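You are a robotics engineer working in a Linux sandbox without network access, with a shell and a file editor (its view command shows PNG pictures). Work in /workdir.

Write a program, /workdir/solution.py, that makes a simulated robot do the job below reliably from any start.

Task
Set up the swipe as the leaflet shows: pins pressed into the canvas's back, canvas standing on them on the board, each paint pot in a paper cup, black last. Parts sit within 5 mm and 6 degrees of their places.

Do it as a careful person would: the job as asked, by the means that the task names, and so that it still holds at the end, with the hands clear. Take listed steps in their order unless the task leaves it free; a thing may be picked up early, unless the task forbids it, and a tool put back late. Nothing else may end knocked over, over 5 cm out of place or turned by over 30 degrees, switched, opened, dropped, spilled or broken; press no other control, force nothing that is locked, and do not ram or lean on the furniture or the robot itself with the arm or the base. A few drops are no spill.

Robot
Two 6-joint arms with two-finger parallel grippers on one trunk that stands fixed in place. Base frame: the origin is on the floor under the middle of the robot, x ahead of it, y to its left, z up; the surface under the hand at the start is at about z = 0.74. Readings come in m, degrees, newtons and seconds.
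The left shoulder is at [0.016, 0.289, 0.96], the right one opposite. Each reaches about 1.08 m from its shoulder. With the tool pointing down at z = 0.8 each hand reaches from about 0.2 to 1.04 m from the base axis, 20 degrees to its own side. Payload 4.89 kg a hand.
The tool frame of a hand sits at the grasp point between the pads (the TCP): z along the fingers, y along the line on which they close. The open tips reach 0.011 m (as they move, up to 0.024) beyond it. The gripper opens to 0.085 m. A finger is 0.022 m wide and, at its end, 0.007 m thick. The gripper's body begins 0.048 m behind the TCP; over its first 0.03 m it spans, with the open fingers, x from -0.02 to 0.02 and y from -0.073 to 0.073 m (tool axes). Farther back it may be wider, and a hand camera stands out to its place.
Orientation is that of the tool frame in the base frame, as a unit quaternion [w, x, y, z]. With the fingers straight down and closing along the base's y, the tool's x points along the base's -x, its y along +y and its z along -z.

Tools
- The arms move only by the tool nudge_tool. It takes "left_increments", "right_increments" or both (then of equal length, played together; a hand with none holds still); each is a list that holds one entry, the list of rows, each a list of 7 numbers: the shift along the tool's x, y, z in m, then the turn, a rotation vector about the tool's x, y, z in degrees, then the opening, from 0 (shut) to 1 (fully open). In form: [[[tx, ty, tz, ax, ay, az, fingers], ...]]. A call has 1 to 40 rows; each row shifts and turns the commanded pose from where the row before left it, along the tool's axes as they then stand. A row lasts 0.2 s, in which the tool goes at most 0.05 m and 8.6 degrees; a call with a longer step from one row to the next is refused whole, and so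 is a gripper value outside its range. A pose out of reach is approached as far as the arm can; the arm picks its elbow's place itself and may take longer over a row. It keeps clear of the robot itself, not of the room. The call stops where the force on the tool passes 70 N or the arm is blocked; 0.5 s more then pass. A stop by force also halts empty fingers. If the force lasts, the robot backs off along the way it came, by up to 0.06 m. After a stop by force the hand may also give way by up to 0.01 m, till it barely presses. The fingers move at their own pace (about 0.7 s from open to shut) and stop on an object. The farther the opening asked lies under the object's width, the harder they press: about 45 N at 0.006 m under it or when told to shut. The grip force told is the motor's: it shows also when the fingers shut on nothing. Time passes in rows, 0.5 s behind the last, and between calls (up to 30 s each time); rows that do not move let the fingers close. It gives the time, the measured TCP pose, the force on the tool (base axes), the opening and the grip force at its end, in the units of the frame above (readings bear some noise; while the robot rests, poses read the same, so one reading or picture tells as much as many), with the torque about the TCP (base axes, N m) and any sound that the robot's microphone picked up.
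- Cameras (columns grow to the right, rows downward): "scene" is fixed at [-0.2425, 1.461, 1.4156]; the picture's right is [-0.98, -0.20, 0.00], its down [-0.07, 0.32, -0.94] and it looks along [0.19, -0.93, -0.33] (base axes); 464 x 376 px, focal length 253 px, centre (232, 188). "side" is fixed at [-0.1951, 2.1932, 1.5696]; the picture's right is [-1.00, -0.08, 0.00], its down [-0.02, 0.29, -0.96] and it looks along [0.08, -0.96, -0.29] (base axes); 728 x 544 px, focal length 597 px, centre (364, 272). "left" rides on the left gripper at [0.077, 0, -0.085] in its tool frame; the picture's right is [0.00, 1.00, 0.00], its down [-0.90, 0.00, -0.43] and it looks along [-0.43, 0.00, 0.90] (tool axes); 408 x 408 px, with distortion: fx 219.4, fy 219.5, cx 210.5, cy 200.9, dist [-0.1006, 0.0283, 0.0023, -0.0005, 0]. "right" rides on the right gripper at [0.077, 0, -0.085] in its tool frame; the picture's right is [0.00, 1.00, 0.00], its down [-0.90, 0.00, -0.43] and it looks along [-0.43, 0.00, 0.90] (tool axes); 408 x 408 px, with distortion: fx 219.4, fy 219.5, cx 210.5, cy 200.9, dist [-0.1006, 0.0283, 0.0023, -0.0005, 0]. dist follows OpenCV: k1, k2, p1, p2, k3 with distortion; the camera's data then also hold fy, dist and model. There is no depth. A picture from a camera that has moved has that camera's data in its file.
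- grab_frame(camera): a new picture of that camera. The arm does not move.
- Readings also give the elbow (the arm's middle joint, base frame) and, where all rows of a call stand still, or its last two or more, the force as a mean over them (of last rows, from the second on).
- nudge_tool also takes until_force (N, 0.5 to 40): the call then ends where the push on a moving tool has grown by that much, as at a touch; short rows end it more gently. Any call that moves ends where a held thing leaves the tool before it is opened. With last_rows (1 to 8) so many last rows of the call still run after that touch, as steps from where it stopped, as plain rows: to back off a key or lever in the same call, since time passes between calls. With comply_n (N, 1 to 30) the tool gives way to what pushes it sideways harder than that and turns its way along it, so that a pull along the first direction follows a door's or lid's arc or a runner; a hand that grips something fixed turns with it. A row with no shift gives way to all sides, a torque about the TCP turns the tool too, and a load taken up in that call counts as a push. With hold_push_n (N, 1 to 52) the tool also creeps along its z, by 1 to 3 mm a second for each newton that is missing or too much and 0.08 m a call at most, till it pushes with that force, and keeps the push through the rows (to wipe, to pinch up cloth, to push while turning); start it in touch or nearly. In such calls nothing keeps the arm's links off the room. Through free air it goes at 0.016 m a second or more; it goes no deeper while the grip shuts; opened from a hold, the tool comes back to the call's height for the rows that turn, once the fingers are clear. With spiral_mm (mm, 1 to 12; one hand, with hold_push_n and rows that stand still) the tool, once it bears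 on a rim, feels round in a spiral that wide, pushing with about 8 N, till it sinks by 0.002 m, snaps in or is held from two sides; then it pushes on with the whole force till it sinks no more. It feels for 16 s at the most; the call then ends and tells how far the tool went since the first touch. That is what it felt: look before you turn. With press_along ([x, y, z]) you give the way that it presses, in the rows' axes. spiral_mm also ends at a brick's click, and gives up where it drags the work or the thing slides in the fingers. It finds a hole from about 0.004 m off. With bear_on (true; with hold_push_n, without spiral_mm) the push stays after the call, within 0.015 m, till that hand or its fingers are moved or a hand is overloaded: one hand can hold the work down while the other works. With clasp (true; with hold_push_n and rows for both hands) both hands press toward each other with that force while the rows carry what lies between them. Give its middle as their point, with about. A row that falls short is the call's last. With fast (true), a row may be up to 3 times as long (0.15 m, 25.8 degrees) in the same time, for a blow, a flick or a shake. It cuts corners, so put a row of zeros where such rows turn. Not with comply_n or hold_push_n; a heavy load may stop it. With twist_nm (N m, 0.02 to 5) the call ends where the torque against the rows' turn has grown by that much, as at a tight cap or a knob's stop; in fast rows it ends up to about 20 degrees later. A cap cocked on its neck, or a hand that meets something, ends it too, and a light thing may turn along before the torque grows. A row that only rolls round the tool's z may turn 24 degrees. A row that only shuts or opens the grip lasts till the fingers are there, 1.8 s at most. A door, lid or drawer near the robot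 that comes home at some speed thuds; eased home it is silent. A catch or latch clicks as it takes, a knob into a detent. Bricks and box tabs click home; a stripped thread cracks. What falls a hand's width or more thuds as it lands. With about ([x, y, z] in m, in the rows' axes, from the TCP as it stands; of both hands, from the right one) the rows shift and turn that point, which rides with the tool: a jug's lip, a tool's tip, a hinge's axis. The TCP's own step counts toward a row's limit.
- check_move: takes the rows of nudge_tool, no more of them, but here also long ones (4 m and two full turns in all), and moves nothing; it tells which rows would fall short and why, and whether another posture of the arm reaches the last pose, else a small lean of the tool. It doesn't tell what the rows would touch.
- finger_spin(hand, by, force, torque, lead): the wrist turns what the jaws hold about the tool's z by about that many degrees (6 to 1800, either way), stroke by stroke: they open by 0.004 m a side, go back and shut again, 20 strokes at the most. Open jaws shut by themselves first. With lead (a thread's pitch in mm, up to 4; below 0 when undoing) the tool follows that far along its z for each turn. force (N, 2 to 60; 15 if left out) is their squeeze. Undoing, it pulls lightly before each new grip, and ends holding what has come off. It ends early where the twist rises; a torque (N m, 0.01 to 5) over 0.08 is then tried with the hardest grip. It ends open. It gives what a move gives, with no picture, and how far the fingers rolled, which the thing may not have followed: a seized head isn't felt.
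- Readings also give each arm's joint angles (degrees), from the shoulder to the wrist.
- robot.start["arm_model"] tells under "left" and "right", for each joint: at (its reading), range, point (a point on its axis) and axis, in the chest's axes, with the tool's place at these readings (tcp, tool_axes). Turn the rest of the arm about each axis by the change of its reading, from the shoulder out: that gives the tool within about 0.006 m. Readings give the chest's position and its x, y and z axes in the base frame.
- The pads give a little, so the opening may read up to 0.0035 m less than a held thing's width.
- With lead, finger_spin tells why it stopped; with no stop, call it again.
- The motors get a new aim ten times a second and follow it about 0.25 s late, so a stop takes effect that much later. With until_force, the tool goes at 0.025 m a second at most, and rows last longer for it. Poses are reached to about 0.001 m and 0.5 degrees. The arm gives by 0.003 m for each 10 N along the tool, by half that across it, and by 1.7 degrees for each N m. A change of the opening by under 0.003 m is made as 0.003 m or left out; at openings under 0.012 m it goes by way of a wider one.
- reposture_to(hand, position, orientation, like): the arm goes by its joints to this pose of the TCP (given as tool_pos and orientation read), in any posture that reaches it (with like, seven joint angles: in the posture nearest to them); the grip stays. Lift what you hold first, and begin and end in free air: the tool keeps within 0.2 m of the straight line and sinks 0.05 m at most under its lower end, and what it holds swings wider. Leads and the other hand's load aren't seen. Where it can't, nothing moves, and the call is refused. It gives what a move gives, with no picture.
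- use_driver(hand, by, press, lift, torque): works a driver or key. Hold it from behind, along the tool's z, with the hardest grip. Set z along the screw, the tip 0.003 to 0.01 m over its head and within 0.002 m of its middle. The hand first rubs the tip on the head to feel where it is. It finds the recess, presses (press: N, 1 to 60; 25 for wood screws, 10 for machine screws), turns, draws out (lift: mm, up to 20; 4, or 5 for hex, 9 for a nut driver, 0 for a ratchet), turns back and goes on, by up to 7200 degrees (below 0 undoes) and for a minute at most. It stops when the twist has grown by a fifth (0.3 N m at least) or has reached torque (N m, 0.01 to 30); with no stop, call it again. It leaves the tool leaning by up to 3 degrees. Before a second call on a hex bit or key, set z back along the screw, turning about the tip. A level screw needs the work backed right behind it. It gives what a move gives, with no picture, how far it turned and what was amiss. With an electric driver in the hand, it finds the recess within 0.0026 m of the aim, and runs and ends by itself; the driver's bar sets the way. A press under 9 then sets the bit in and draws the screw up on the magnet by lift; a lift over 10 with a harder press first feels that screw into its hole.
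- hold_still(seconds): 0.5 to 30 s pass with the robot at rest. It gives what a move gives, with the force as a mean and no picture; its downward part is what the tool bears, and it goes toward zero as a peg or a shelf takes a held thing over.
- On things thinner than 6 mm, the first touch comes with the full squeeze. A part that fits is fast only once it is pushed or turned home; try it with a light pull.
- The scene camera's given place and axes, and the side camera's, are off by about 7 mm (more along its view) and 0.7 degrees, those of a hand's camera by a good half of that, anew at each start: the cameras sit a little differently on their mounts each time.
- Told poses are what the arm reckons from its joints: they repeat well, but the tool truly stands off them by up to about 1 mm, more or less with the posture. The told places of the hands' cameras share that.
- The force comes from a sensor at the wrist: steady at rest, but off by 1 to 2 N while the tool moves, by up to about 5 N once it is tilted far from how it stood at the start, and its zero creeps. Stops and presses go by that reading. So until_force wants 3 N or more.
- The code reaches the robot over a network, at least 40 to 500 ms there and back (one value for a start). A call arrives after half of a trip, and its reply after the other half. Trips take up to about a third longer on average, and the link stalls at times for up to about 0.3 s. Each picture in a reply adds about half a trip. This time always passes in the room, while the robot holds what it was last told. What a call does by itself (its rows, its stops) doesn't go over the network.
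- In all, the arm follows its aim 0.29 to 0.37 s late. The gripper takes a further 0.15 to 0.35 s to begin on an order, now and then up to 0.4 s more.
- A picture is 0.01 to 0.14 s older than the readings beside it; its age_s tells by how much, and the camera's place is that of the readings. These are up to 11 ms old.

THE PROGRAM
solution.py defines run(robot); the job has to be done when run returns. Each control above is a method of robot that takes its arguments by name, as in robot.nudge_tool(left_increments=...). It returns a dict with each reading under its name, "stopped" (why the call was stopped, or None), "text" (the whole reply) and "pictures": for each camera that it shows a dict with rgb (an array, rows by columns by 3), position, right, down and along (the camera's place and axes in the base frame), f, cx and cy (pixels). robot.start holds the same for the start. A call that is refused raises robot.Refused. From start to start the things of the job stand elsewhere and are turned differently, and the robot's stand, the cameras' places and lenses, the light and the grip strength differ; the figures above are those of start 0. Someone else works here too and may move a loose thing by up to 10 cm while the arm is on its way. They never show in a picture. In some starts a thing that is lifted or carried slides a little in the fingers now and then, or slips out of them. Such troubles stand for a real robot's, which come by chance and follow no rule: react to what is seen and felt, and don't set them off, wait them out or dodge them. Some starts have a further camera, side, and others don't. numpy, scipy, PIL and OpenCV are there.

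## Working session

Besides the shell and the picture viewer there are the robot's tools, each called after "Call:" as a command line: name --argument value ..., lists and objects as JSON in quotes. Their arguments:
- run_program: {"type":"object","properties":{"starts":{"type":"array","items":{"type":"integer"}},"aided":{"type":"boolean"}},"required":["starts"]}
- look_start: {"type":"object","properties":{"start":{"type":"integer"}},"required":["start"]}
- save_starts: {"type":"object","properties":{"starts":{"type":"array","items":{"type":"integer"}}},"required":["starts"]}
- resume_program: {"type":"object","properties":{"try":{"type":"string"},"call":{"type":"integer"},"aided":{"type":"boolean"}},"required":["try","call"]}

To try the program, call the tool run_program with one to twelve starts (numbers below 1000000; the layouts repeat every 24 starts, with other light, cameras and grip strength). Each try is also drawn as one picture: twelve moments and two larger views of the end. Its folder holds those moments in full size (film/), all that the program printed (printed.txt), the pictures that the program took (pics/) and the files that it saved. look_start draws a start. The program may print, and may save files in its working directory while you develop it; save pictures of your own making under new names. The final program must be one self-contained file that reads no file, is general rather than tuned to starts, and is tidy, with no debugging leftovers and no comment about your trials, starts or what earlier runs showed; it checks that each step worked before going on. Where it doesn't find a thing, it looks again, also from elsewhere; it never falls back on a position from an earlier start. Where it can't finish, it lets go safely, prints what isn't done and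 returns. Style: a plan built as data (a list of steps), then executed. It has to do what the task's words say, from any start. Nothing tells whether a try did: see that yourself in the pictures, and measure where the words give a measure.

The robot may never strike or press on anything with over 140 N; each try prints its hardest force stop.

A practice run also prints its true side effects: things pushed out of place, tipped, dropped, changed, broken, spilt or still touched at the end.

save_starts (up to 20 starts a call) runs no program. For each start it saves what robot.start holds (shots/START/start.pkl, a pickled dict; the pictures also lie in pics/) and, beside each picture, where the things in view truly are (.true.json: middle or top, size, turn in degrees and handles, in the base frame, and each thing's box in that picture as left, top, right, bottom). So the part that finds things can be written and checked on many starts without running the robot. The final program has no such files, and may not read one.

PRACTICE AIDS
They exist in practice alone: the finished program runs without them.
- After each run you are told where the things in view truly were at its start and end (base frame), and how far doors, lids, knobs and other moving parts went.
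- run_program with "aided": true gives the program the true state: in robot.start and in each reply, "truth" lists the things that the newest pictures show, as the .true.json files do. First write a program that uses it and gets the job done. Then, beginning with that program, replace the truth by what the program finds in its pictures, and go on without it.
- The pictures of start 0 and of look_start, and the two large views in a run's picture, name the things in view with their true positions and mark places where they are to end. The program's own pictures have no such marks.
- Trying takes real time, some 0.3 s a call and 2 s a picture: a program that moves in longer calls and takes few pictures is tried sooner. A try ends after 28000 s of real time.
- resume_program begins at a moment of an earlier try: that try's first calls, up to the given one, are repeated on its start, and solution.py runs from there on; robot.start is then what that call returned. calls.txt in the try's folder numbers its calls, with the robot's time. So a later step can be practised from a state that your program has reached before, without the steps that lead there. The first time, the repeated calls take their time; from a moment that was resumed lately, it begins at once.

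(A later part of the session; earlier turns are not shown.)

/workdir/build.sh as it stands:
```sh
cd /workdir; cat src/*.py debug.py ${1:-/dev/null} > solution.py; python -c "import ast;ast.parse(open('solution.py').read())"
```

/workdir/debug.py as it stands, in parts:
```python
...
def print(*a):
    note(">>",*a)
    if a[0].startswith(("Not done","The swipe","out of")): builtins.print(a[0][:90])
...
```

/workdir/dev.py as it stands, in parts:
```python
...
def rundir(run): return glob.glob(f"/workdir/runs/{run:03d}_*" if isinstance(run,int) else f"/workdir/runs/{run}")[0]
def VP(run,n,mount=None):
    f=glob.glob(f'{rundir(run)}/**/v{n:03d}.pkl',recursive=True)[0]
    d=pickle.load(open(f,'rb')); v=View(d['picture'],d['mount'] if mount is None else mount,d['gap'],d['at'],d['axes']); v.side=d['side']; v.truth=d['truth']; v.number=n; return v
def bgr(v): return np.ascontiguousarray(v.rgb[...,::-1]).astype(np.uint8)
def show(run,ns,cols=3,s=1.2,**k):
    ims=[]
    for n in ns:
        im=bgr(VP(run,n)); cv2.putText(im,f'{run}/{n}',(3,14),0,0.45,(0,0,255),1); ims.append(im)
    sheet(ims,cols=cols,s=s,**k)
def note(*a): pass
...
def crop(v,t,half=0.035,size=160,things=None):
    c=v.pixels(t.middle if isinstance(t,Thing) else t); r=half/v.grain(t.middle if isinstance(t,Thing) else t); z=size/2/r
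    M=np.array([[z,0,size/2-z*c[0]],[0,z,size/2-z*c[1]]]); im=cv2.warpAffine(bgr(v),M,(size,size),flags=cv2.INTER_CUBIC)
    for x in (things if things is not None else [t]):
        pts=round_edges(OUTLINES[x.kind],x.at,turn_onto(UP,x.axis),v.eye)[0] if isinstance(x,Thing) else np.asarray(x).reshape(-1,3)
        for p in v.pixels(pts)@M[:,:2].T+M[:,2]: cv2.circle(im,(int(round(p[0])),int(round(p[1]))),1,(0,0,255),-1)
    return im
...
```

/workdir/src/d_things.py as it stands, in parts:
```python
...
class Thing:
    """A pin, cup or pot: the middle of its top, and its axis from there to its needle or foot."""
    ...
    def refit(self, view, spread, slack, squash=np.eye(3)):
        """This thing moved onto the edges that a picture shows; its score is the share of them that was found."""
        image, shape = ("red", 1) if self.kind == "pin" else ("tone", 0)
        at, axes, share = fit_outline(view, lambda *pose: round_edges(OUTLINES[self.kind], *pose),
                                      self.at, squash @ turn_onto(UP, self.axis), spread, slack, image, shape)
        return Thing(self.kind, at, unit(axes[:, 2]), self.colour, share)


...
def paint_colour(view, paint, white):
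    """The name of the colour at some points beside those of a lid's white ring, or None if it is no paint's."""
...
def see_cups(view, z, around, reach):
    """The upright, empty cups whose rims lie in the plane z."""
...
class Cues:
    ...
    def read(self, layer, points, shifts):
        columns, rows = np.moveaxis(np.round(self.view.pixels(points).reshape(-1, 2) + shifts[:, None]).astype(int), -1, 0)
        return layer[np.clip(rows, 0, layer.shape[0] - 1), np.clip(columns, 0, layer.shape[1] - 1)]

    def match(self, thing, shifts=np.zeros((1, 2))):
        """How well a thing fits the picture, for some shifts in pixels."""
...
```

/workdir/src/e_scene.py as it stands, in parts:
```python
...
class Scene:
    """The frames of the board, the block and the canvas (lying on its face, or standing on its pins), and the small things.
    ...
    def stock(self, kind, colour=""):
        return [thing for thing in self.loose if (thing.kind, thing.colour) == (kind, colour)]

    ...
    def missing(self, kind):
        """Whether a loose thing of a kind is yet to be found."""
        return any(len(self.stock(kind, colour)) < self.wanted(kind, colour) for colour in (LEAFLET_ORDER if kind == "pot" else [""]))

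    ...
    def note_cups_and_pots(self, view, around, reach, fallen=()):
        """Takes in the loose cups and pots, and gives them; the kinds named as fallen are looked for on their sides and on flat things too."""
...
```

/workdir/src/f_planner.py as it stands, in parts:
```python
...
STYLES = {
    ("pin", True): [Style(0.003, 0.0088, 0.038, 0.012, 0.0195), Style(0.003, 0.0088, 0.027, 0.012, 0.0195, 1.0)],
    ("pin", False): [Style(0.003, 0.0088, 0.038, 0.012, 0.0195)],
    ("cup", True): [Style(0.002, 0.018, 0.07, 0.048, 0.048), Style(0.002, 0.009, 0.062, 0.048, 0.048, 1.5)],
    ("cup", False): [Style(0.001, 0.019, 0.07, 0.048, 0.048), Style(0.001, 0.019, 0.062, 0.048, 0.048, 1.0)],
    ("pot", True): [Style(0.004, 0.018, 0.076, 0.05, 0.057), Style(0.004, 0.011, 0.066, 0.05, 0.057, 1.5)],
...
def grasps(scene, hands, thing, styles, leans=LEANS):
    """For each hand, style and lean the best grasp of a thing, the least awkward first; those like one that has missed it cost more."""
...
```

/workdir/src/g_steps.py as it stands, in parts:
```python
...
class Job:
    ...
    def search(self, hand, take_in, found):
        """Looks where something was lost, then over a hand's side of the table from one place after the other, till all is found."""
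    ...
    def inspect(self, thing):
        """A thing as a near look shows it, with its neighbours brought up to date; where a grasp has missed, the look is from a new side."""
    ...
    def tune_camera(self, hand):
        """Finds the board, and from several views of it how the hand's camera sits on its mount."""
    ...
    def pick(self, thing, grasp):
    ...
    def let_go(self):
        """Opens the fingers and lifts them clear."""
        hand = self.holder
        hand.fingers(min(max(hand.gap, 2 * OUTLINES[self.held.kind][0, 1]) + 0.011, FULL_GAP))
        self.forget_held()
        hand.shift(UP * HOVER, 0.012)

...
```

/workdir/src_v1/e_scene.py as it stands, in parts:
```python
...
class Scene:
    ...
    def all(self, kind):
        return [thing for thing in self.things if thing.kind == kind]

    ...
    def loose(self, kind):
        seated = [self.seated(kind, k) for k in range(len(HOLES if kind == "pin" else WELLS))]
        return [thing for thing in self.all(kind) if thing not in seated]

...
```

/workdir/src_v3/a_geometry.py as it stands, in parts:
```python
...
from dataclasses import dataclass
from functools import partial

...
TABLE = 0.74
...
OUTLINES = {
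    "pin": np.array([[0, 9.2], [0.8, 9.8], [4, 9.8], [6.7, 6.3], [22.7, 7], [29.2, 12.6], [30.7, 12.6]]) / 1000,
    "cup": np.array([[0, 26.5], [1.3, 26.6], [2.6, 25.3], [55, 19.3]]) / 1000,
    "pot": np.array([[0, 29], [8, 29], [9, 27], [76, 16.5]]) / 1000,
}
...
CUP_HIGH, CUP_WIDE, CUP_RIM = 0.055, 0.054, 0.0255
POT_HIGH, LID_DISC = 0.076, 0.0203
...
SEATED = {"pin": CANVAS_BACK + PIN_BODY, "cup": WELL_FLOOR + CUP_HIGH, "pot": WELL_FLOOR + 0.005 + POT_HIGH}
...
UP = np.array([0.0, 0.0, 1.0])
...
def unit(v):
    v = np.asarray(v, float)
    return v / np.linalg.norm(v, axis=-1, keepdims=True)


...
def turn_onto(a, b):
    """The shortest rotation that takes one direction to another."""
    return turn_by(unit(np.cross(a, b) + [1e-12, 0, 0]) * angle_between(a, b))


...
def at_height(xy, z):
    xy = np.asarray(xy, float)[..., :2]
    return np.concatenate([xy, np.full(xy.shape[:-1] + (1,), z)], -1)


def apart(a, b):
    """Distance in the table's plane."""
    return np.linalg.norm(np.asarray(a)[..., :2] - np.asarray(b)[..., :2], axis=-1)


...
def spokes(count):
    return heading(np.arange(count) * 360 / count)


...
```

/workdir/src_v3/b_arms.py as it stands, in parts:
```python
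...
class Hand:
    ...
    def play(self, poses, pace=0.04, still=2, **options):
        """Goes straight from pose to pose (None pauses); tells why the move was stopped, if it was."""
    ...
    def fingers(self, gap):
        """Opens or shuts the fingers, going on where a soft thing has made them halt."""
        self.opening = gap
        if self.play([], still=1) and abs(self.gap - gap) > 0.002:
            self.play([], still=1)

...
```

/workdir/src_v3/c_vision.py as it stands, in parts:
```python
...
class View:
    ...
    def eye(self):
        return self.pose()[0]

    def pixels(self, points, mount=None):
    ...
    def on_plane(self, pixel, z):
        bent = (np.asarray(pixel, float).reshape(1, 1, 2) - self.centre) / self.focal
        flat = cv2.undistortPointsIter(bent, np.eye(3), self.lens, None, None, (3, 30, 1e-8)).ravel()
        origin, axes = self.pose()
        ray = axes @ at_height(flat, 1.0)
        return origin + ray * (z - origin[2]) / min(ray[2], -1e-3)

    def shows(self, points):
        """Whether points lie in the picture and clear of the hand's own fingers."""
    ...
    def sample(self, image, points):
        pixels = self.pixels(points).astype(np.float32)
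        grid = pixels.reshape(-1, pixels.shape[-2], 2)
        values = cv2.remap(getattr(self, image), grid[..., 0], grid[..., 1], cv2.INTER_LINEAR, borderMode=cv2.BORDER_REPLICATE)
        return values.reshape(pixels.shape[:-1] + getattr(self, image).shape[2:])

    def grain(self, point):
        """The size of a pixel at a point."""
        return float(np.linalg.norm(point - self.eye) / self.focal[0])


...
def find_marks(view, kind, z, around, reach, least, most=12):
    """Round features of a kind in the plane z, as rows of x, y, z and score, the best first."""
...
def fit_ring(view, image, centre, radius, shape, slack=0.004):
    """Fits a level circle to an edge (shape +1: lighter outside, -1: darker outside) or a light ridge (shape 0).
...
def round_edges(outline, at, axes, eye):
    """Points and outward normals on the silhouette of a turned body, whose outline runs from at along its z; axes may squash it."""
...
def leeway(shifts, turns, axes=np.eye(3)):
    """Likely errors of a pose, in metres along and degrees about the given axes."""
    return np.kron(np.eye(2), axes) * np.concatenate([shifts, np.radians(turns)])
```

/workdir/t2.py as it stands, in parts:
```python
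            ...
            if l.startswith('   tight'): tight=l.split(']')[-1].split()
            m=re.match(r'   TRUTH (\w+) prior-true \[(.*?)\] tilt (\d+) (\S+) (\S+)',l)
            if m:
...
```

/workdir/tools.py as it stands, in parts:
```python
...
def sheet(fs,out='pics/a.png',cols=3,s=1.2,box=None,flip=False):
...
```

```bash
cd /workdir && for s in 11 18 21; do grep RES runs/023_start$s/log.txt; echo; done
```

```text
RES 0.0515 51.7/1.0 51.7/0.9 | 51.7/1.1 51.7/0.7 | 52.0/0.0 52.0/0.3 | 52.0/0.7 52.0/0.9 | 52.0/0.1! 52.4/0.3 | 51.7/0.6 51.7/0.9 | 51.7/0.9 51.7/0.8 | 52.0/0.3 52.0/0.2 | 52.0/0.5 52.0/1.3 | 50.0/1.2 50.0/0.6 | 52.0/0.0! 52.4/0.5 | 52.0/0.1! 52.4/0.1 | 51.7/0.9 51.7/0.2 | 51.7/0.1 51.7/0.3 | 52.0/0.7
RES 0.0505 50.8/0.1! 51.2/1.0 | 50.8/0.0! 51.2/0.8 | 50.8/0.8 50.8/1.2 | 51.2/1.7 51.2/0.9 | 58.5/1.8! 51.2/1.2 | 60.4/0.7! 50.8/1.2 | 51.7/1.8! 50.8/1.7 | 50.8/0.4 50.8/0.8 | 51.2/1.3 51.2/0.7 | 49.1/1.8 49.1/1.1 | 51.2/0.0! 51.7/1.4 | 50.8/1.5 50.8/1.4 | 50.8/1.3! 50.8/0.7 | 51.2/1.4 51.2/0.8 | 60.0/1.6!
RES 0.0497 50.3/1.1! 50.3/1.6 | 50.0/1.4! 50.0/1.3 | 50.3/1.7 50.3/1.2 | 47.6/21.4 50.3/1.5! | 50.0/1.3 50.0/1.0 | 50.3/1.2 50.3/1.1 | 50.0/2.1! 50.0/1.2 | 50.3/1.0 50.3/1.2 | 54.1/0.0! 50.3/1.2 | 50.0/1.5! 50.0/1.3 | 50.3/0.9 50.3/1.1 | 44.9/13.4! 50.8/3.8 | 50.3/1.1 50.3/1.2! | 50.0/1.4 50.0/1.2 | 50.0/0.6
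RES 0.049 49.6/1.1 49.6/0.6 | 49.1/1.8! 49.1/0.9 | 49.6/1.4 49.6/1.5 | 49.1/0.9 49.1/0.8 | 49.6/1.2 49.6/0.8 | 49.1/1.5! 49.1/0.9 | 49.6/1.0 49.6/1.2 | 49.1/1.6 49.1/1.4 | 49.6/0.7 49.6/1.2 | 53.2/2.3! 49.1/1.0 | 49.6/1.2 49.6/1.0 | 49.6/1.1! 49.1/1.6 | 49.6/0.9 49.6/1.5 | 49.1/1.6! 49.1/1.4 | 49.6/1.2
RES 0.048 48.8/1.2 48.8/1.1 | 48.5/2.1 48.5/0.5 | 48.8/1.5 48.8/1.6 | 48.5/1.1! 48.5/0.7 | 49.1/2.1 48.5/1.2! | 52.0/0.1! 48.8/0.9 | 48.5/1.2 48.5/1.8 | 48.8/1.3 47.9/0.0! | 48.8/1.7 48.8/2.3! | 48.5/1.3 48.5/1.0 | 48.8/1.6 48.8/1.4 | 54.7/1.6! 48.5/0.9 | 48.8/1.3 48.8/1.5 | 57.6/0.0! 48.8/1.3 | 47.9/1.2

RES 0.0515 51.6/0.3 51.6/0.4 | 51.6/0.6 51.6/0.7 | 52.0/0.5 52.0/0.7 | 52.0/0.0! 52.4/0.8 | 51.6/0.8 51.6/1.2 | 52.0/0.7 52.0/0.9 | 52.0/0.2 52.4/0.0 | 51.6/0.1! 52.0/0.1 | 52.0/0.0! 52.4/0.9 | 52.4/1.3 52.4/0.9 | 51.6/0.9 51.6/0.7 | 52.0/0.8 52.0/0.4 | 52.0/0.7 52.0/0.9 | 52.4/0.1 52.4/0.7 | 51.6/0.9
RES 0.0505 50.8/0.8 50.8/0.2 | 50.8/0.6 50.8/0.2 | 49.2/1.4 49.2/1.5! | 49.2/1.9 49.2/0.7! | 50.8/0.9 50.4/0.7 | 50.8/1.0 50.8/1.2 | 49.2/0.7 49.2/0.4! | 50.8/0.1! 51.2/1.3 | 49.2/1.6 49.2/0.7 | 50.8/1.0 50.8/1.5 | 51.2/1.2 51.2/1.5 | 50.8/0.0! 51.6/1.1 | 50.8/1.0 50.8/0.8 | 49.2/1.2 49.2/1.2! | 49.2/0.7
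RES 0.0497 49.2/1.9 49.2/1.5 | 50.0/0.9! 50.0/0.0 | 50.4/1.3 50.0/1.0 | 50.8/1.0! 50.4/0.7 | 49.6/1.0 49.6/0.3 | 50.0/0.9 50.0/0.8! | 50.0/0.9 50.0/1.1 | 49.2/1.2 49.2/1.5! | 50.8/0.1! 50.8/0.8 | 50.0/0.4 50.0/0.9 | 50.4/1.2 50.0/1.0 | 49.2/1.4 49.2/0.7 | 49.2/1.2 49.2/1.0! | 48.8/1.9 48.4/1.3! | 49.2/1.2
RES 0.049 49.6/1.7 49.6/0.9 | 50.4/1.2! 50.0/1.0 | 49.6/1.5 49.6/1.0 | 50.0/1.9! 49.6/0.5 | 49.2/1.0 49.2/1.1 | 49.6/1.5 49.6/0.8 | 48.4/1.5 48.4/0.9 | 50.0/0.9! 49.6/1.1 | 49.6/1.6! 49.6/0.9 | 48.8/0.9 48.8/1.3 | 49.2/0.6 49.2/0.8 | 49.6/0.9 49.6/0.7 | 48.8/2.4 48.8/0.5 | 49.2/0.6 49.2/0.6 | 49.6/0.8
RES 0.048 48.0/2.0 47.6/1.4 | 49.6/1.2! 48.4/1.4 | 47.2/2.2 47.2/1.6 | 48.8/1.3 48.8/1.2! | 48.0/1.8 48.0/1.5 | 48.4/2.3 48.4/0.7! | 48.4/1.0! 48.0/1.0 | 48.4/1.6 48.4/1.4 | 47.2/1.5 47.2/0.8 | 48.8/0.5! 48.8/1.5 | 48.4/0.8 48.4/1.0 | 48.8/1.1 48.8/1.0 | 47.2/1.3 47.2/0.9 | 48.8/0.7 48.8/1.0! | 47.6/1.8

RES 0.0515 51.6/0.2 51.6/0.9 | 51.6/1.2 51.6/0.5 | 52.0/0.7 51.6/0.4 | 52.0/0.3 52.0/0.8 | 52.0/0.5 52.0/0.6 | 52.4/0.7 52.4/0.1 | 51.6/0.3 51.6/0.7 | 51.6/0.2 51.6/0.8 | 52.0/0.7 51.6/0.9 | 52.0/0.5 52.0/1.2 | 52.0/0.8 52.0/0.6 | 52.0/0.0 52.0/0.2 | 52.0/0.2 52.0/0.1 | 52.0/0.0 52.0/0.1 | 52.0/0.1
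RES 0.0505 49.2/1.3 49.2/1.1! | 51.2/0.1! 51.2/1.4 | 50.8/1.3 50.8/1.5 | 51.2/0.7 51.2/0.8 | 51.2/0.5 51.2/1.2 | 50.4/0.3 50.4/1.6 | 50.8/0.0 50.8/0.7 | 50.8/0.4 50.8/0.5 | 50.8/1.0 51.2/1.3 | 51.6/1.5 51.6/0.7 | 50.8/1.8 50.4/1.4 | 50.8/1.1 50.8/1.2 | 51.2/1.4 51.2/1.2 | 51.2/1.1 51.6/1.3 | 50.8/0.8
RES 0.0497 51.2/0.0! 50.0/10.9 | 50.4/1.0 50.0/0.2 | 50.4/0.0 50.0/1.0! | 49.6/0.8! 49.6/0.9 | 50.0/0.7 50.0/0.4 | 50.4/1.1 50.4/1.1 | 50.8/0.5! 50.4/0.3 | 50.0/1.7 49.6/0.9 | 50.0/1.1 50.0/0.5 | 50.0/1.0 50.0/0.7 | 52.0/0.0! 50.4/1.1 | 50.8/0.9! 50.8/0.7 | 50.0/1.1 50.0/1.4 | 50.0/0.8 50.0/0.8! | 50.4/0.6
RES 0.049 49.6/1.2 49.6/1.2 | 49.6/1.5! 49.2/1.0 | 48.0/0.0 50.0/1.2! | 49.2/1.6 49.2/1.1 | 49.2/1.2 49.2/1.1 | 49.6/0.8 49.6/0.6 | 49.2/0.7! 49.2/0.9 | 49.6/0.6 49.6/0.9 | 53.2/0.1! 49.6/0.9 | 52.0/0.1! 49.6/0.9 | 49.2/1.1 49.2/1.5 | 49.6/1.0 49.2/0.6 | 50.4/0.2! 50.0/0.8 | 49.2/1.1 49.2/0.5 | 49.6/0.6
RES 0.048 48.8/2.1 48.4/1.1! | 48.8/1.8 48.4/1.0 | 51.2/0.4! 48.4/1.0 | 48.0/1.0! 48.4/1.0! | 48.4/1.1 48.4/0.9 | 57.2/1.6! 48.8/1.3 | 46.0/22.5 48.4/0.1! | 48.8/0.7! 48.4/0.9 | 58.0/0.1! 48.4/0.7! | 52.0/0.2! 48.4/1.8 | 48.4/1.8! 48.4/1.2 | 48.4/1.1 48.4/1.3 | 48.4/1.7! 48.0/1.0 | 48.4/1.4 48.4/1.3 | 48.8/0.9
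```

```bash
cd /workdir && cat > oval.py <<'E'
from dev import *
import sys,re
def oval(v,c):
    ways=spokes(72); radii=np.arange(0.021,0.030,0.0001); pts=at_height(c,c[2]+0.0272)+ways[:,None]*radii[:,None]
    pr=gaussian_filter1d(v.sample('light',pts).astype(float),6,axis=1,mode='nearest'); st=-np.gradient(np.gradient(pr,axis=1),axis=1)
    r=radii[st[:,5:-5].argmax(1)+5]; a=np.arange(72)*np.pi/36; D=np.c_[np.ones(72),np.cos(a),np.sin(a),np.cos(2*a),np.sin(2*a)]; w=np.ones(72)
    for i in range(10):
        x=np.linalg.lstsq(D*w[:,None],r*w,rcond=None)[0]; w=1/(1+((D@x-r)/0.0005)**2)
    return round(4000*np.hypot(x[3],x[4]),1)
for run in sys.argv[1:]:
    L=open(rundir(run)+'/log.txt').read().split('\n'); out=[]
    for i,l in enumerate(L):
        if l.startswith('RES'):
            n=int(next(x for x in L[i:] if 'look v' in x).split()[1][1:]); v=VP(run,n)
            t=min((t for t in v.truth if 'cup' in t['name']),key=lambda t:apart(t['centre'],v.tool_at))
            out.append((l.split()[1],float(oval(v,np.array(t['centre'])))))
    print(run,out)
E
python oval.py 023_start11 023_start18 023_start21
cat > mode.py <<'E'
def run(robot):
    job=Job(robot); job.tune_camera(job.right); sc=job.scene; hand=job.right
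    job.search(hand,job.take_in_right,lambda: not sc.missing('cup'))
    def calls(*gs):
        def f():
            for g in gs: hand.opening=g/1000; hand.play([],still=1)
        return f
    def ramp(*gs):
        def f():
            hand.opening=gs[-1]/1000
            hand.reply=robot.nudge_tool(right_increments=[[[0,0,0,0,0,0,g/85] for g in gs]])
        return f
    for (name,close),cup in zip((('56,50.5',calls(56,50.5)),('54,50.5',calls(54,50.5)),('54,49',calls(54,49)),('r56-53-50',ramp(56,56,56,53,53,53,50,50)),('r57..49',ramp(57,57,56,55,54,53,52,51,50,49,49))),list(sc.stock('cup'))):
        cup=job.inspect(cup)
        gr=grasps(sc,[hand],cup,STYLES['cup',False],np.arange(-20.,21,5))[0]
        gr.style=copy.copy(gr.style); gr.style.closing=0.056
        job.pick(cup,gr); out=[]
        def rec(): out.append(f"{hand.gap*1000:.1f}/{hand.squeeze}{'!' if hand.reply['stopped'] else ''}")
        for i in range(15):
            close(); out.append('|'); rec()
            hand.play([(hand.at+UP*0.05,hand.axes),(hand.at,hand.axes)],0.03); rec()
            if hand.at[2]>gr.at[2]+0.003: hand.play([(gr.at,hand.axes)],0.02)
            hand.fingers(0.066)
        note('RES',name,*out)
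        job.let_go(); sc.loose.append(cup); job.inspect(cup)
E
sh build.sh mode.py
```

```text
023_start11 [('0.0515', 0.1), ('0.0505', 0.2), ('0.0497', 0.5), ('0.049', 0.9), ('0.048', 0.9)]
023_start18 [('0.0515', 0.3), ('0.0505', 0.5), ('0.0497', 0.3), ('0.049', 0.6), ('0.048', 1.4)]
023_start21 [('0.0515', 0.2), ('0.0505', 0.8), ('0.0497', 1.6), ('0.049', 0.9), ('0.048', 1.2)]
```

Call:
run_program --starts '[11,21]' --aided true

```text
start 11: the program crashed; ended at 53 s after 21 calls; force stops 0; side effects: pour cup is still touched; picture: runs/024_start11/film.png
truly, at the start (base frame, m): narrow canvas middle [0.861, 0.126, 0.751], turned 2.0 degrees; small paper cup middle [0.737, -0.379, 0.768], turned 10.0 degrees; green paint pot middle [1.015, -0.341, 0.778], turned -25.0 degrees; small paper cup middle [0.7, -0.457, 0.768], turned 13.0 degrees; magenta paint pot middle [1.026, -0.506, 0.778], turned -10.0 degrees; small paper cup middle [0.71, -0.551, 0.768], turned -17.0 degrees; teal paint pot middle [0.91, -0.388, 0.778], turned -11.0 degrees; small paper cup middle [0.821, -0.396, 0.768], turned -8.0 degrees; violet paint pot middle [0.931, -0.596, 0.778], turned 35.0 degrees; small paper cup middle [0.834, -0.484, 0.768], turned -4.0 degrees; black paint pot middle [0.935, -0.495, 0.778], turned -9.0 degrees; blue push pin middle [0.846, 0.343, 0.752], turned 136.0 degrees; blue push pin middle [0.7, 0.261, 0.752], turned 178.0 degrees; blue push pin middle [0.997, 0.284, 0.752], turned 167.0 degrees; blue push pin middle [0.933, 0.399, 0.752], turned 93.0 degrees; pin block middle [0.847, 0.25, 0.75], turned -90.0 degrees
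truly, at the end (base frame, m): narrow canvas middle [0.861, 0.126, 0.751], turned 2.0 degrees; small paper cup middle [0.688, -0.341, 0.767], turned 14.0 degrees; green paint pot middle [1.015, -0.341, 0.778], turned -25.0 degrees; small paper cup middle [0.7, -0.457, 0.768], turned 13.0 degrees; magenta paint pot middle [1.026, -0.506, 0.778], turned -10.0 degrees; small paper cup middle [0.71, -0.551, 0.768], turned -17.0 degrees; teal paint pot middle [0.91, -0.388, 0.778], turned -11.0 degrees; small paper cup middle [0.821, -0.396, 0.768], turned -8.0 degrees; violet paint pot middle [0.931, -0.596, 0.778], turned 35.0 degrees; small paper cup middle [0.834, -0.484, 0.768], turned -4.0 degrees; black paint pot middle [0.935, -0.495, 0.778], turned -9.0 degrees; blue push pin middle [0.846, 0.343, 0.752], turned 136.0 degrees; blue push pin middle [0.7, 0.261, 0.752], turned 178.0 degrees; blue push pin middle [0.997, 0.284, 0.752], turned 167.0 degrees; blue push pin middle [0.933, 0.399, 0.752], turned 93.0 degrees; pouring board middle [0.846, -0.14, 0.757], turned -90.0 degrees
Traceback (most recent call last):
  File "solution.py", line 2016, in run
    job.pick(cup,gr); out=[]
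    ~~~~~~~~^^^^^^^^
  File "solution.py", line 1466, in pick
    raise Trouble(f"the fingers met something on their way to the {thing.kind}")
<run_path>.Trouble: the fingers met something on their way to the cup

start 21: the program crashed; ended at 386 s after 232 calls; force stops 0; side effects: none; picture: runs/024_start21/film.png
truly, at the start (base frame, m): narrow canvas middle [0.784, 0.27, 0.751], turned 1.0 degrees; small paper cup middle [0.679, -0.243, 0.768], turned 13.0 degrees; green paint pot middle [0.957, -0.244, 0.778], turned 85.0 degrees; small paper cup middle [0.665, -0.322, 0.768], turned 7.0 degrees; magenta paint pot middle [1.031, -0.373, 0.778], turned 122.0 degrees; small paper cup middle [0.821, -0.448, 0.768], turned -1.0 degrees; teal paint pot middle [0.865, -0.236, 0.778], turned -130.0 degrees; small paper cup middle [0.77, -0.227, 0.768], turned 16.0 degrees; violet paint pot middle [0.907, -0.502, 0.778], turned -180.0 degrees; small paper cup middle [0.768, -0.313, 0.768], turned 15.0 degrees; black paint pot middle [0.854, -0.353, 0.778], turned -20.0 degrees; blue push pin middle [0.729, 0.49, 0.752], turned 167.0 degrees; blue push pin middle [0.63, 0.096, 0.752], turned 130.0 degrees; blue push pin middle [0.843, 0.351, 0.752], turned -116.0 degrees; blue push pin middle [0.893, 0.51, 0.752], turned 157.0 degrees
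truly, at the end (base frame, m): narrow canvas middle [0.784, 0.27, 0.751], turned 1.0 degrees; small paper cup middle [0.678, -0.244, 0.768], turned 4.0 degrees; green paint pot middle [0.957, -0.244, 0.778], turned 85.0 degrees; small paper cup middle [0.665, -0.322, 0.768], turned 7.0 degrees; magenta paint pot middle [1.031, -0.373, 0.778], turned 122.0 degrees; small paper cup middle [0.821, -0.448, 0.768], turned -1.0 degrees; teal paint pot middle [0.865, -0.236, 0.778], turned -130.0 degrees; small paper cup middle [0.77, -0.226, 0.768], turned 19.0 degrees; violet paint pot middle [0.907, -0.502, 0.778], turned -180.0 degrees; small paper cup middle [0.767, -0.312, 0.768], turned 19.0 degrees; black paint pot middle [0.854, -0.353, 0.778], turned -20.0 degrees; blue push pin middle [0.729, 0.49, 0.752], turned 167.0 degrees; blue push pin middle [0.63, 0.096, 0.752], turned 130.0 degrees; blue push pin middle [0.843, 0.351, 0.752], turned -116.0 degrees; blue push pin middle [0.893, 0.51, 0.752], turned 157.0 degrees; pouring board middle [0.796, 0.01, 0.757], turned -90.0 degrees
Traceback (most recent call last):
  File "solution.py", line 2024, in run
    job.let_go(); sc.loose.append(cup); job.inspect(cup)
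                                        ~~~~~~~~~~~^^^^^
  File "solution.py", line 1346, in inspect
    raise Trouble(f"the {thing.kind} is no longer where it was")
<run_path>.Trouble: the cup is no longer where it was
```

```bash
cd /workdir && tail -12 runs/024_start11/log.txt | cut -c1-200; grep RES runs/024_start21/log.txt; tail -6 runs/024_start21/log.txt | cut -c1-150; python oval.py 024_start21; cat > t1.py <<'E'
from dev import *
ims=[]
for run in ('024_start11','024_start21'):
    ns=sorted(int(f[-7:-4]) for f in glob.glob(rundir(run)+'/v*.pkl'))[-3:]
    for n in ns:
        v=VP(run,n); im=bgr(v); cv2.putText(im,f'{run}/{n}',(3,14),0,0.45,(0,0,255),1); ims.append(im)
        print(n,[t['centre'] for t in v.truth if 'cup' in t['name']])
sheet(ims,cols=3,s=1.1)
E
python t1.py
```

```text
   rack {2: 'empty', 4: 'empty', 1: 'empty', 3: 'empty', 0: 'empty'}
  . #12 35.8 r [ 0.7498 -0.3201  1.0669] e[ 0.3  0.3 -0.3] F[-0.6  0.1 -0.3] g0.0852 0.1 
  look v006 right
  . #14 40.3 r [ 0.7693 -0.5506  1.0668] e[-0.2 -0.2 -0.4] F[-0.3 -0.1  0. ] g0.0852 0.0 
  look v007 right
  . #16 44.6 r [ 0.7521 -0.3804  0.9274] e[-0.4 -0.6  0. ] F[-0.3 -0.4  0.1] g0.0852 0.0 
  look v008 right
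  . #18 48.9 r [ 0.7371 -0.3802  0.8362] e[ 0.2 -0.3 -0.5] F[ 0.  -0.5  0.2] g0.07 0.1 
  look v009 right
   hover cup [-0.8485 -1.2708  0.    ] 7.016709298534876e-15 0.61
  . #20 50.8 r [ 0.7361 -0.3813  0.8365] e[ 0.3 -0.4 -0.7] F[ 0.4 -0.1  0.2] g0.0704 0.1 
  . #21 53.2 r [ 0.7365 -0.3809  0.8092] e[ 0.7 -0.  12. ] F[ 0.3 -0.9  0.1] g0.0704 0.3 stopped in row 9 (right hand): the force on the to
RES 56,50.5 | 50.4/0.7 50.4/1.0 | 50.8/1.2 50.8/0.6 | 50.8/1.2 50.8/0.5 | 50.8/1.0 50.8/0.5 | 49.2/1.2 49.2/1.4! | 49.2/0.9 49.2/0.6 | 48.8/1.9 49.2/1.4 | 49.2/0.9 48.8/1.2! | 48.8/1.2 48.8/1.6 | 49.2/1.7 49.2/0.9 | 49.2/1.4 49.2/1.2 | 49.2/1.1 49.2/1.3 | 49.2/0.8 49.2/1.3 | 50.8/1.1 50.8/1.1 | 51.2/1.5 50.8/1.5
RES 54,50.5 | 52.0/1.6! 50.8/0.7 | 50.8/0.9 50.8/0.1 | 50.8/1.0 50.8/0.9 | 48.8/1.1 49.2/1.3 | 52.8/0.0 50.8/0.3! | 50.8/0.4 50.8/0.5 | 49.6/0.2 52.0/1.4! | 49.2/1.6 49.2/1.6 | 50.8/1.8 50.8/1.3 | 50.8/1.5 50.8/1.6 | 54.5/2.1! 51.2/1.5 | 49.2/1.0! 49.2/0.5 | 49.2/1.5 49.2/0.9 | 49.2/1.4 49.2/1.3! | 49.2/1.5 49.2/1.6
RES 54,49 | 49.6/1.3 49.6/1.3 | 49.2/1.1 49.2/1.1 | 49.6/1.7 49.6/1.0 | 54.5/1.7! 49.6/1.5 | 46.7/24.7 48.8/0.1! | 49.6/1.5 49.6/2.1! | 50.0/0.2! 49.6/0.5 | 50.4/0.0! 50.0/0.8 | 49.2/1.7 49.2/0.8! | 49.2/1.4 49.2/0.8 | 49.6/0.9 49.6/1.6 | 49.2/0.2! 49.6/0.7 | 50.0/1.4! 50.0/0.7 | 49.2/1.3 49.2/1.4 | 49.6/1.4 49.6/1.0
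  . #227 376.9 r [ 0.679  -0.2428  0.795 ] e[ 0.3 -0.1 -0.1] F[0.3 0.3 0.3] g0.0775 0.1 
  . #228 378.9 r [ 0.679  -0.2427  0.835 ] e[ 0.3  0.  -0.1] F[ 0.  -0.1 -0.4] g0.0775 0.1 
  . #229 382.2 r [ 0.6741 -0.2151  0.9259] e[ 0.1 -0.3  0.1] F[-0.4 -0.1 -0.1] g0.0853 0.1 
  look v016 right
  . #231 386.1 r [ 0.6973 -0.2208  0.9258] e[-0.4  0.3 -0. ] F[-0.2  0.3  0.2] g0.0853 0.0 
  look v017 right
024_start21 [('56,50.5', 0.4), ('54,50.5', 0.6), ('54,49', 0.9)]
7 [[0.737, -0.379, 0.768], [0.7, -0.457, 0.768], [0.71, -0.551, 0.768], [0.821, -0.396, 0.768], [0.834, -0.484, 0.768]]
8 [[0.737, -0.379, 0.768], [0.7, -0.457, 0.768], [0.71, -0.551, 0.768], [0.821, -0.396, 0.768], [0.834, -0.484, 0.768]]
9 [[0.688, -0.341, 0.768], [0.7, -0.457, 0.768], [0.71, -0.551, 0.768], [0.821, -0.396, 0.768], [0.834, -0.484, 0.768]]
15 [[0.679, -0.243, 0.768], [0.665, -0.322, 0.768], [0.821, -0.448, 0.768], [0.77, -0.226, 0.768], [0.767, -0.312, 0.768]]
16 [[0.678, -0.244, 0.768], [0.665, -0.322, 0.768], [0.821, -0.448, 0.768], [0.77, -0.226, 0.768], [0.767, -0.312, 0.768]]
17 [[0.678, -0.244, 0.768], [0.665, -0.322, 0.768], [0.821, -0.448, 0.768], [0.77, -0.226, 0.768], [0.767, -0.312, 0.768]]
```

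View /workdir/pics/a.png

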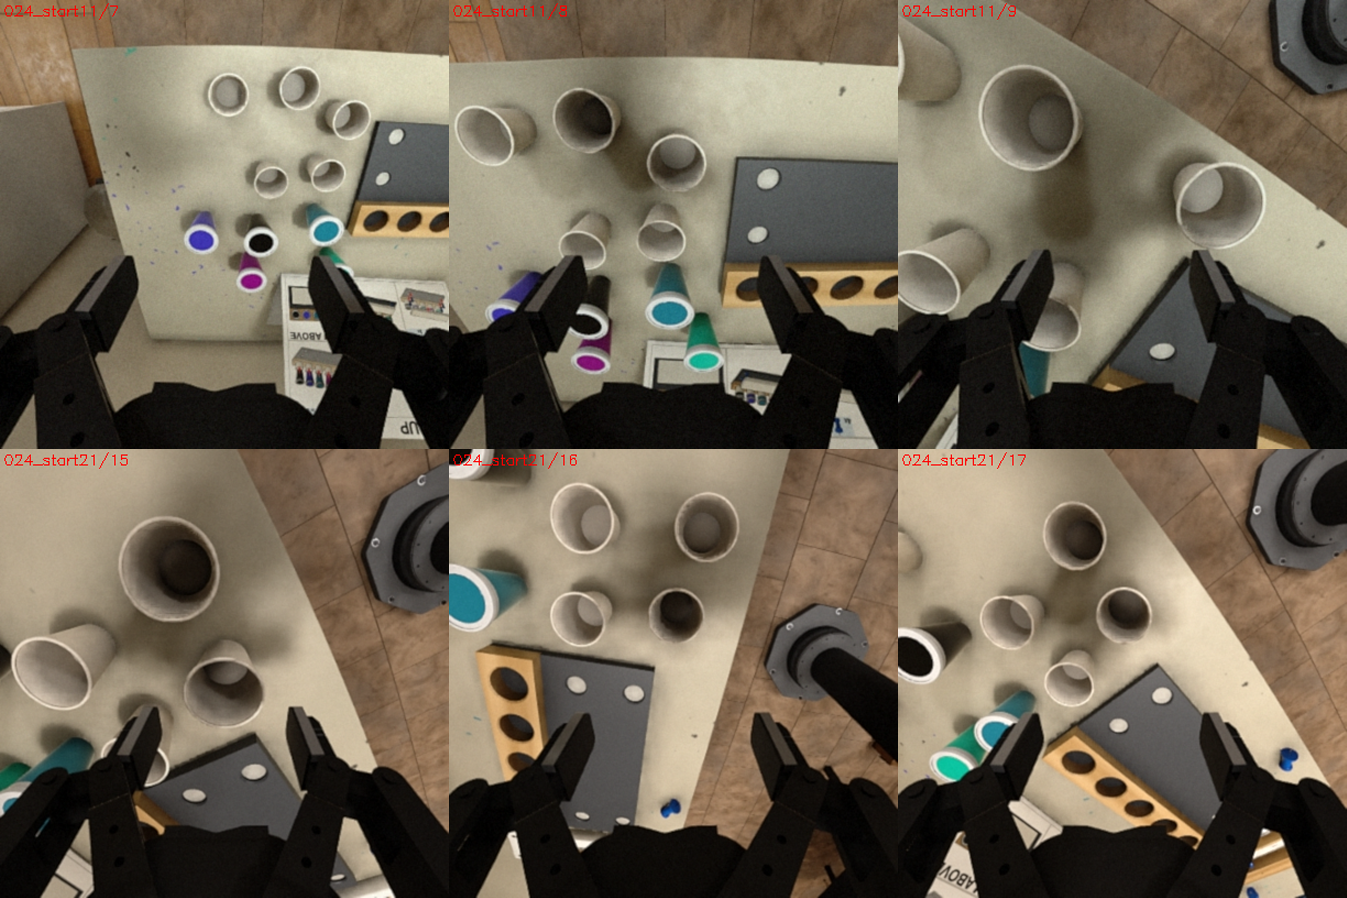

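```bash
cd /workdir && cat > t1.py <<'E'
from dev import *
for run,n,c in (('024_start21',16,[0.678,-0.244]),('024_start21',17,[0.678,-0.244]),('021_start2',54,[0.865,0.096]),('021_start2',55,[0.865,0.096]),('021_start2',72,[0.864,-0.177])):
    v=VP(run,n); z=TABLE+0.055 if '024' in run else SEATED['cup']
    for mark in find_marks(v,'rim',z,np.array(c),0.02,0.0,1):
        ring=fit_ring(v,'light',mark,CUP_RIM,0,0.003)
        inside, rim = (np.median(v.sample("tone", ring[0] + spokes(16) * radius), 0) for radius in (0.012, ring[1]))
        print(mark,ring,Thing("cup", ring[0], -UP).refit(v, leeway([0.001, 0.001, 0], [0, 0, 0]), 0.002).score,inside,rim)
E
python t1.py; grep -h "   hover" runs/0*/log.txt | awk '{print $2, $NF}' | sort | awk '{a[$1]=a[$1]" "$2} END{for(k in a) print k, a[k]}' | cut -c1-420
```

```text
[ 0.677  -0.244   0.795   0.8746] (array([ 0.6781, -0.2439,  0.795 ]), np.float64(0.024912258473225493), np.float64(0.8958333333333334)) 0.7740399147920289 [3.7528 3.5511 3.2655] [5.1258 5.0273 4.8909]
[ 0.677  -0.243   0.795   0.8174] (array([ 0.678 , -0.2434,  0.795 ]), np.float64(0.025010613021783482), np.float64(0.875)) 0.7741935483870968 [4.1071 3.9213 3.694 ] [5.2732 5.1797 5.057 ]
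[0.867  0.095  0.807  0.5795] (array([0.8652, 0.0957, 0.807 ]), np.float64(0.024641315279044486), np.float64(0.625)) 0.6341463414634146 [3.7268 3.5367 3.3814] [4.82   4.6963 4.5234]
[0.866  0.096  0.807  0.5416] (array([0.8657, 0.0964, 0.807 ]), np.float64(0.025546842799295873), np.float64(0.6875)) 0.584976962196644 [3.8566 3.6553 3.4397] [5.0324 4.8928 4.6941]
[ 0.864  -0.177   0.807   0.3246] (array([ 0.8652, -0.1772,  0.807 ]), np.float64(0.02521287904809874), np.float64(0.7916666666666666)) 0.95 [3.9774 3.8627 3.7156] [4.9516 4.856  4.7517]
pot  0.49 0.55 0.57 0.64 0.65 0.66 0.66 0.67 0.69 0.73 0.74 0.75 0.77 0.78 0.78 0.78 0.78 0.79 0.81 0.81 0.81 0.81 0.81 0.81 0.81 0.82 0.82 0.82 0.83 0.83 0.83 0.85 0.85 0.85 0.85 0.86 0.87 0.88 0.89 0.9 0.91 0.92 0.96 1.0 1.0 1.0
pin  0.43 0.44 0.48 0.49 0.5 0.53 0.56 0.56 0.57 0.6 0.62 0.64 0.67 0.67 0.67 0.69 0.69 0.74 0.74 0.74 0.74 0.75 0.75 0.76 0.76 0.78 0.79 0.79 0.79 0.8 0.81 0.81 0.82 0.82 0.82 0.82 0.83 0.83 0.83 0.83 0.83 0.83 0.84 0.84 0.84 0.85 0.85 0.85 0.85 0.86 0.86 0.86 0.86 0.86 0.86 0.87 0.87 0.87 0.87 0.87 0.87 0.87 0.88 0.88 0.88 0.88 0.88 0.88 0.88 0.88 0.88 0.88 0.88 0.88 0.88 0.88 0.89 0.9 0.9 0.9 0.9 0.9 0.9 0.9 0.9 0
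cup  0.34 0.39 0.41 0.44 0.49 0.5 0.54 0.55 0.56 0.58 0.6 0.61 0.63 0.63 0.67 0.67 0.68 0.68 0.69 0.69 0.74 0.74 0.74 0.75 0.76 0.76 0.76 0.76 0.77 0.77 0.77 0.77 0.78 0.78 0.79 0.79 0.79 0.8 0.8 0.8 0.8 0.8 0.8 0.81 0.81 0.81 0.81 0.82 0.82 0.82 0.82 0.83 0.83 0.84 0.84 0.84 0.84 0.85 0.85 0.86 0.86 0.87 0.87 0.87 0.87 0.87 0.87 0.88 0.88 0.88 0.88 0.88 0.89 0.89 0.89 0.89 0.89 0.89 0.9 0.9 0.9 0.9 0.91 0.91 0.91 0.
```

```bash
cd /workdir && cat > t1.py <<'E'
from dev import *
for n in (14,16,17):
    v=VP('024_start21',n); sc=Scene(); sc.board=np.array([0.751,0.01,-90]); sc.wells=['empty']*5
    print([(t.kind,t.at,round(t.score,2)) for t in sc.note_cups_and_pots(v,np.array([0.678,-0.244,0.77]),0.14)])
    print([(t.kind,t.at,round(t.score,2)) for t in see_cups(v,0.795,np.array([0.678,-0.244,0.77]),0.14)])
E
python t1.py
```

```text
[('pot', array([ 0.6602, -0.3138,  0.816 ]), np.float64(0.51)), ('cup', array([ 0.7706, -0.2263,  0.795 ]), np.float64(0.95)), ('cup', array([ 0.768 , -0.3125,  0.795 ]), np.float64(0.7)), ('cup', array([ 0.6791, -0.2434,  0.795 ]), np.float64(0.82))]
[('cup', array([ 0.7706, -0.2263,  0.795 ]), np.float64(0.95)), ('cup', array([ 0.768 , -0.3125,  0.795 ]), np.float64(0.7)), ('cup', array([ 0.6657, -0.3219,  0.795 ]), np.float64(0.77)), ('cup', array([ 0.6791, -0.2434,  0.795 ]), np.float64(0.82))]
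[('pot', array([ 0.6785, -0.2488,  0.816 ]), np.float64(0.51)), ('cup', array([ 0.6651, -0.3219,  0.795 ]), np.float64(1.0)), ('cup', array([ 0.7704, -0.2266,  0.795 ]), np.float64(0.95)), ('cup', array([ 0.7676, -0.3129,  0.795 ]), np.float64(0.86))]
[('cup', array([ 0.6651, -0.3219,  0.795 ]), np.float64(1.0)), ('cup', array([ 0.7704, -0.2266,  0.795 ]), np.float64(0.95)), ('cup', array([ 0.7676, -0.3129,  0.795 ]), np.float64(0.86)), ('cup', array([ 0.6781, -0.2439,  0.795 ]), np.float64(0.69))]
[('pot', array([ 0.6734, -0.2476,  0.816 ]), np.float64(0.49)), ('cup', array([ 0.665 , -0.3214,  0.795 ]), np.float64(0.98)), ('cup', array([ 0.7703, -0.226 ,  0.795 ]), np.float64(0.94)), ('cup', array([ 0.7675, -0.3123,  0.795 ]), np.float64(0.94))]
[('cup', array([ 0.665 , -0.3214,  0.795 ]), np.float64(0.98)), ('cup', array([ 0.7703, -0.226 ,  0.795 ]), np.float64(0.94)), ('cup', array([ 0.7675, -0.3123,  0.795 ]), np.float64(0.94)), ('cup', array([ 0.678 , -0.2434,  0.795 ]), np.float64(0.68))]
```

```bash
cd /workdir && cp -r src src_v4 && python - <<'E'
import re
p='src/c_vision.py'; s=open(p).read()
s=s.replace('''    def grain(self, point):
        """The size of a pixel at a point."""
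''','''    @cached_property
    def runs(self):
        """The direction of the edge at each pixel, as a complex number of twice its angle; near zero where there is only grain."""
        tone = cv2.GaussianBlur(self.tone, (0, 0), 1.0)
        slope = np.gradient(tone, axis=1) + 1j * np.gradient(tone, axis=0)
        return gaussian_filter((slope ** 2).sum(-1) / ((np.abs(slope) ** 2).sum(-1) + 0.02 ** 2), 1.0)

    def read(self, layer, points, shifts=np.zeros((1, 2))):
        """A layer's values at some points: a row for each shift in pixels."""
        columns, rows = np.moveaxis(np.round(self.pixels(points).reshape(-1, 2) + shifts[:, None]).astype(int), -1, 0)
        return layer[np.clip(rows, 0, layer.shape[0] - 1), np.clip(columns, 0, layer.shape[1] - 1)]

    def grain(self, point):
        """The size of a pixel at a point."""
''')
open(p,'w').write(s)
p='src/a_geometry.py'; s=open(p).read()
s=s.replace("from functools import partial","from functools import cached_property, partial"); open(p,'w').write(s)
E
cat > upfeat.py <<'E'
from dev import *
import sys
from multiprocessing import Pool
def votes(v,t,squash=np.eye(3)):
    points,normals=round_edges(OUTLINES[t.kind],t.at,squash@turn_onto(UP,t.axis),v.eye); ok=v.shows(points)
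    if ok.sum()<6: return 0,0
    along=(v.pixels(points+0.001*np.cross(normals,unit(points-v.eye)))-v.pixels(points))@[1,1j]
    w=-(v.read(v.runs,points)[0]*np.exp(-2j*np.angle(along))).real[ok]
    return w.mean(),np.percentile(w,25)
def one(f):
    run=f.split('/')[1]; n=int(f[-7:-4]); v=VP(run,n); out=[]
    if not v.truth or v.gap<0.06 or n<10 and not v.mount.any(): return out
    c=v.on_plane([204,150],0.78)
    if np.linalg.norm(c-v.eye)>0.6: return out
    for kind,zs in (('pot',(TABLE+POT_HIGH,SEATED['pot'])),('cup',(TABLE+CUP_HIGH,SEATED['cup']))):
      for z in zs:
        H=OUTLINES[kind][-1,0]; T=[t for t in v.truth if kind in t['name'] and t['tilt']<5 and abs(t['centre'][2]+H/2-z)<0.004]
        if kind=='cup': T=[t for t in T if not any('pot' in u['name'] and apart(u['centre'],t['centre'])<0.01 for u in v.truth)]
        hit=set()
        for mark in find_marks(v,'lid' if kind=='pot' else 'rim',z,c,0.25,0.5 if kind=='pot' else 0.15,16):
            ring=fit_ring(v,"pale",mark,LID_DISC-0.001,1) if kind=='pot' else fit_ring(v,"light",mark,CUP_RIM,0,0.003)
            if not ring or ring[2]<0.45: continue
            body=Thing(kind,ring[0],-UP).refit(v,leeway([0.001,0.001,0],[0,0,0]),0.002)
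            lab=next((i for i,t in enumerate(T) if apart(t['centre'],ring[0])<0.005),None); hit.add(lab)
            other=[t['name'].split()[-1]+str(round(t['centre'][2],3)) for t in v.truth if ('cup' in t['name'] or 'pot' in t['name']) and np.linalg.norm(v.pixels(np.array(t['centre'])+UP*0.03)-v.pixels(ring[0]))*v.grain(ring[0])<0.025]
            prof=np.median(v.sample('tone',ring[0]+spokes(24)*np.arange(0.006,0.0331,0.001)[:,None,None]),1)
            pale=v.sample("pale",ring[0]+spokes(24)*np.array([0.012,0.0235,0.0265])[:,None,None])
            col=paint_colour(v,ring[0]+spokes(16)*np.array([0.005,0.01,0.015])[:,None,None],ring[0]+spokes(24)*0.025)
            out.append(dict(run=run,n=n,kind=kind,z=z,at=ring[0],true=lab is not None,other=other,mark=mark[3],r=ring[1],share=ring[2],body=body.score,votes=votes(v,body),prof=prof,pale=pale,col=col,grain=v.grain(ring[0]),name=T[lab]['name'] if lab is not None else ''))
        for i,t in enumerate(T):
            top=at_height(t['centre'],z)
            if i not in hit and apart(top,c)<0.24 and v.shows(top+spokes(12)*0.03).all(): out.append(dict(run=run,n=n,kind=kind,z=z,at=top,true=True,missed=True,grain=v.grain(top)))
    return out
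if __name__=='__main__':
    fs=sorted(f for f in glob.glob('runs/0*/v*.pkl') if int(f[5:8])>=17 and int(f[-7:-4])>5); print(len(fs))
    with Pool(2) as p: res=sum(p.map(one,fs,8),[])
    pickle.dump(res,open('up.pkl','wb')); print(len(res))
E
time timeout 570 python upfeat.py
```

```text
1956
real	9m30.017s
user	0m1.081s
sys	0m0.172s
```

```bash
cd /workdir && pkill -f upfeat; export OMP_NUM_THREADS=1 OPENBLAS_NUM_THREADS=1; python - <<'E'
import time
from upfeat import *
for f in ('runs/021_start2/v051.pkl','runs/021_start2/v077.pkl'):
    t=time.time(); r=one(f); print(len(r),time.time()-t)
E
sed -i 's/^from dev import \*/from dev import *\ncv2.setNumThreads(1)/' upfeat.py; nohup python upfeat.py > up.log 2>&1 &
```

```text
17 1.167701005935669
8 0.9413063526153564
```

```bash
cd /workdir && cat > heldtest.py <<'E'
from dev import *
import re
cv2.setNumThreads(1)
def cases():
    out=[]
    for f in sorted(glob.glob('runs/0*/log.txt')):
        run=f.split('/')[1]; look=None
        for l in open(f):
            if 'look v' in l: look=int(l.split()[1][1:])
            m=re.match(r'   TRUTH (\w+) prior-true \[(.*?)\] tilt (\d+) (\S+) (\S+)',l)
            if m and m[4]!='None':
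                off=np.array(m[2].split(),float)/1000; kind=m[1]; H={'pin':0.022,'cup':0.0275,'pot':0.038}[kind]
                gone=np.linalg.norm(off)>0.04
                if int(m[3])>(7 if gone else 3) or not gone and int(m[4])>3: continue
                v=VP(run,look); ts=[t for t in v.truth if kind in t['name']]
                if gone:
                    # the truth nearest to the prior
                    c=min((np.array(t['centre'])+v.tool_axes@off for t in ts),key=lambda c:np.linalg.norm(c+UP*H-v.tool_at))
                    out.append((run,look,kind,Thing(kind,c+UP*H,-UP),None))
                else:
                    t=min(ts,key=lambda t:np.linalg.norm(t['centre']-v.tool_at)); c=np.array(t['centre'])
                    if np.linalg.norm(off)>0.006: continue
                    out.append((run,look,kind,Thing(kind,c+v.tool_axes@off+UP*H,-UP),c+UP*H))
    return out
if __name__=='__main__':
    cs=cases(); pickle.dump([(r,l,k,t.at,tr) for r,l,k,t,tr in cs],open('held.pkl','wb')); print(Counter((c[2],c[4] is None) for c in cs))
    ims=[]
    for run,look,kind,t,tr in [c for c in cs if c[2]=='cup' and c[4] is not None][::3]+[c for c in cs if c[2]=='cup' and c[4] is None][::2]:
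        v=VP(run,look); ax=v.tool_axes; sq=np.eye(3)-np.outer(ax[:,1],ax[:,1])*(1-v.gap/CUP_WIDE)
        pts=round_edges(OUTLINES['cup'],t.at if tr is None else tr,sq@turn_onto(UP,t.axis),v.eye)[0]
        im=crop(v,t.at,0.045,220,things=[pts[v.shows(pts)]]); cv2.putText(im,f'{run[1:3]}_{run[9:]}/{look}',(3,14),0,0.4,(0,0,255),1); ims.append(im)
    sheet(ims,cols=8,s=1)
E
python heldtest.py
```

```text
Counter({('cup', False): 47, ('pin', False): 41, ('pot', False): 37, ('cup', True): 19, ('pot', True): 5})
```

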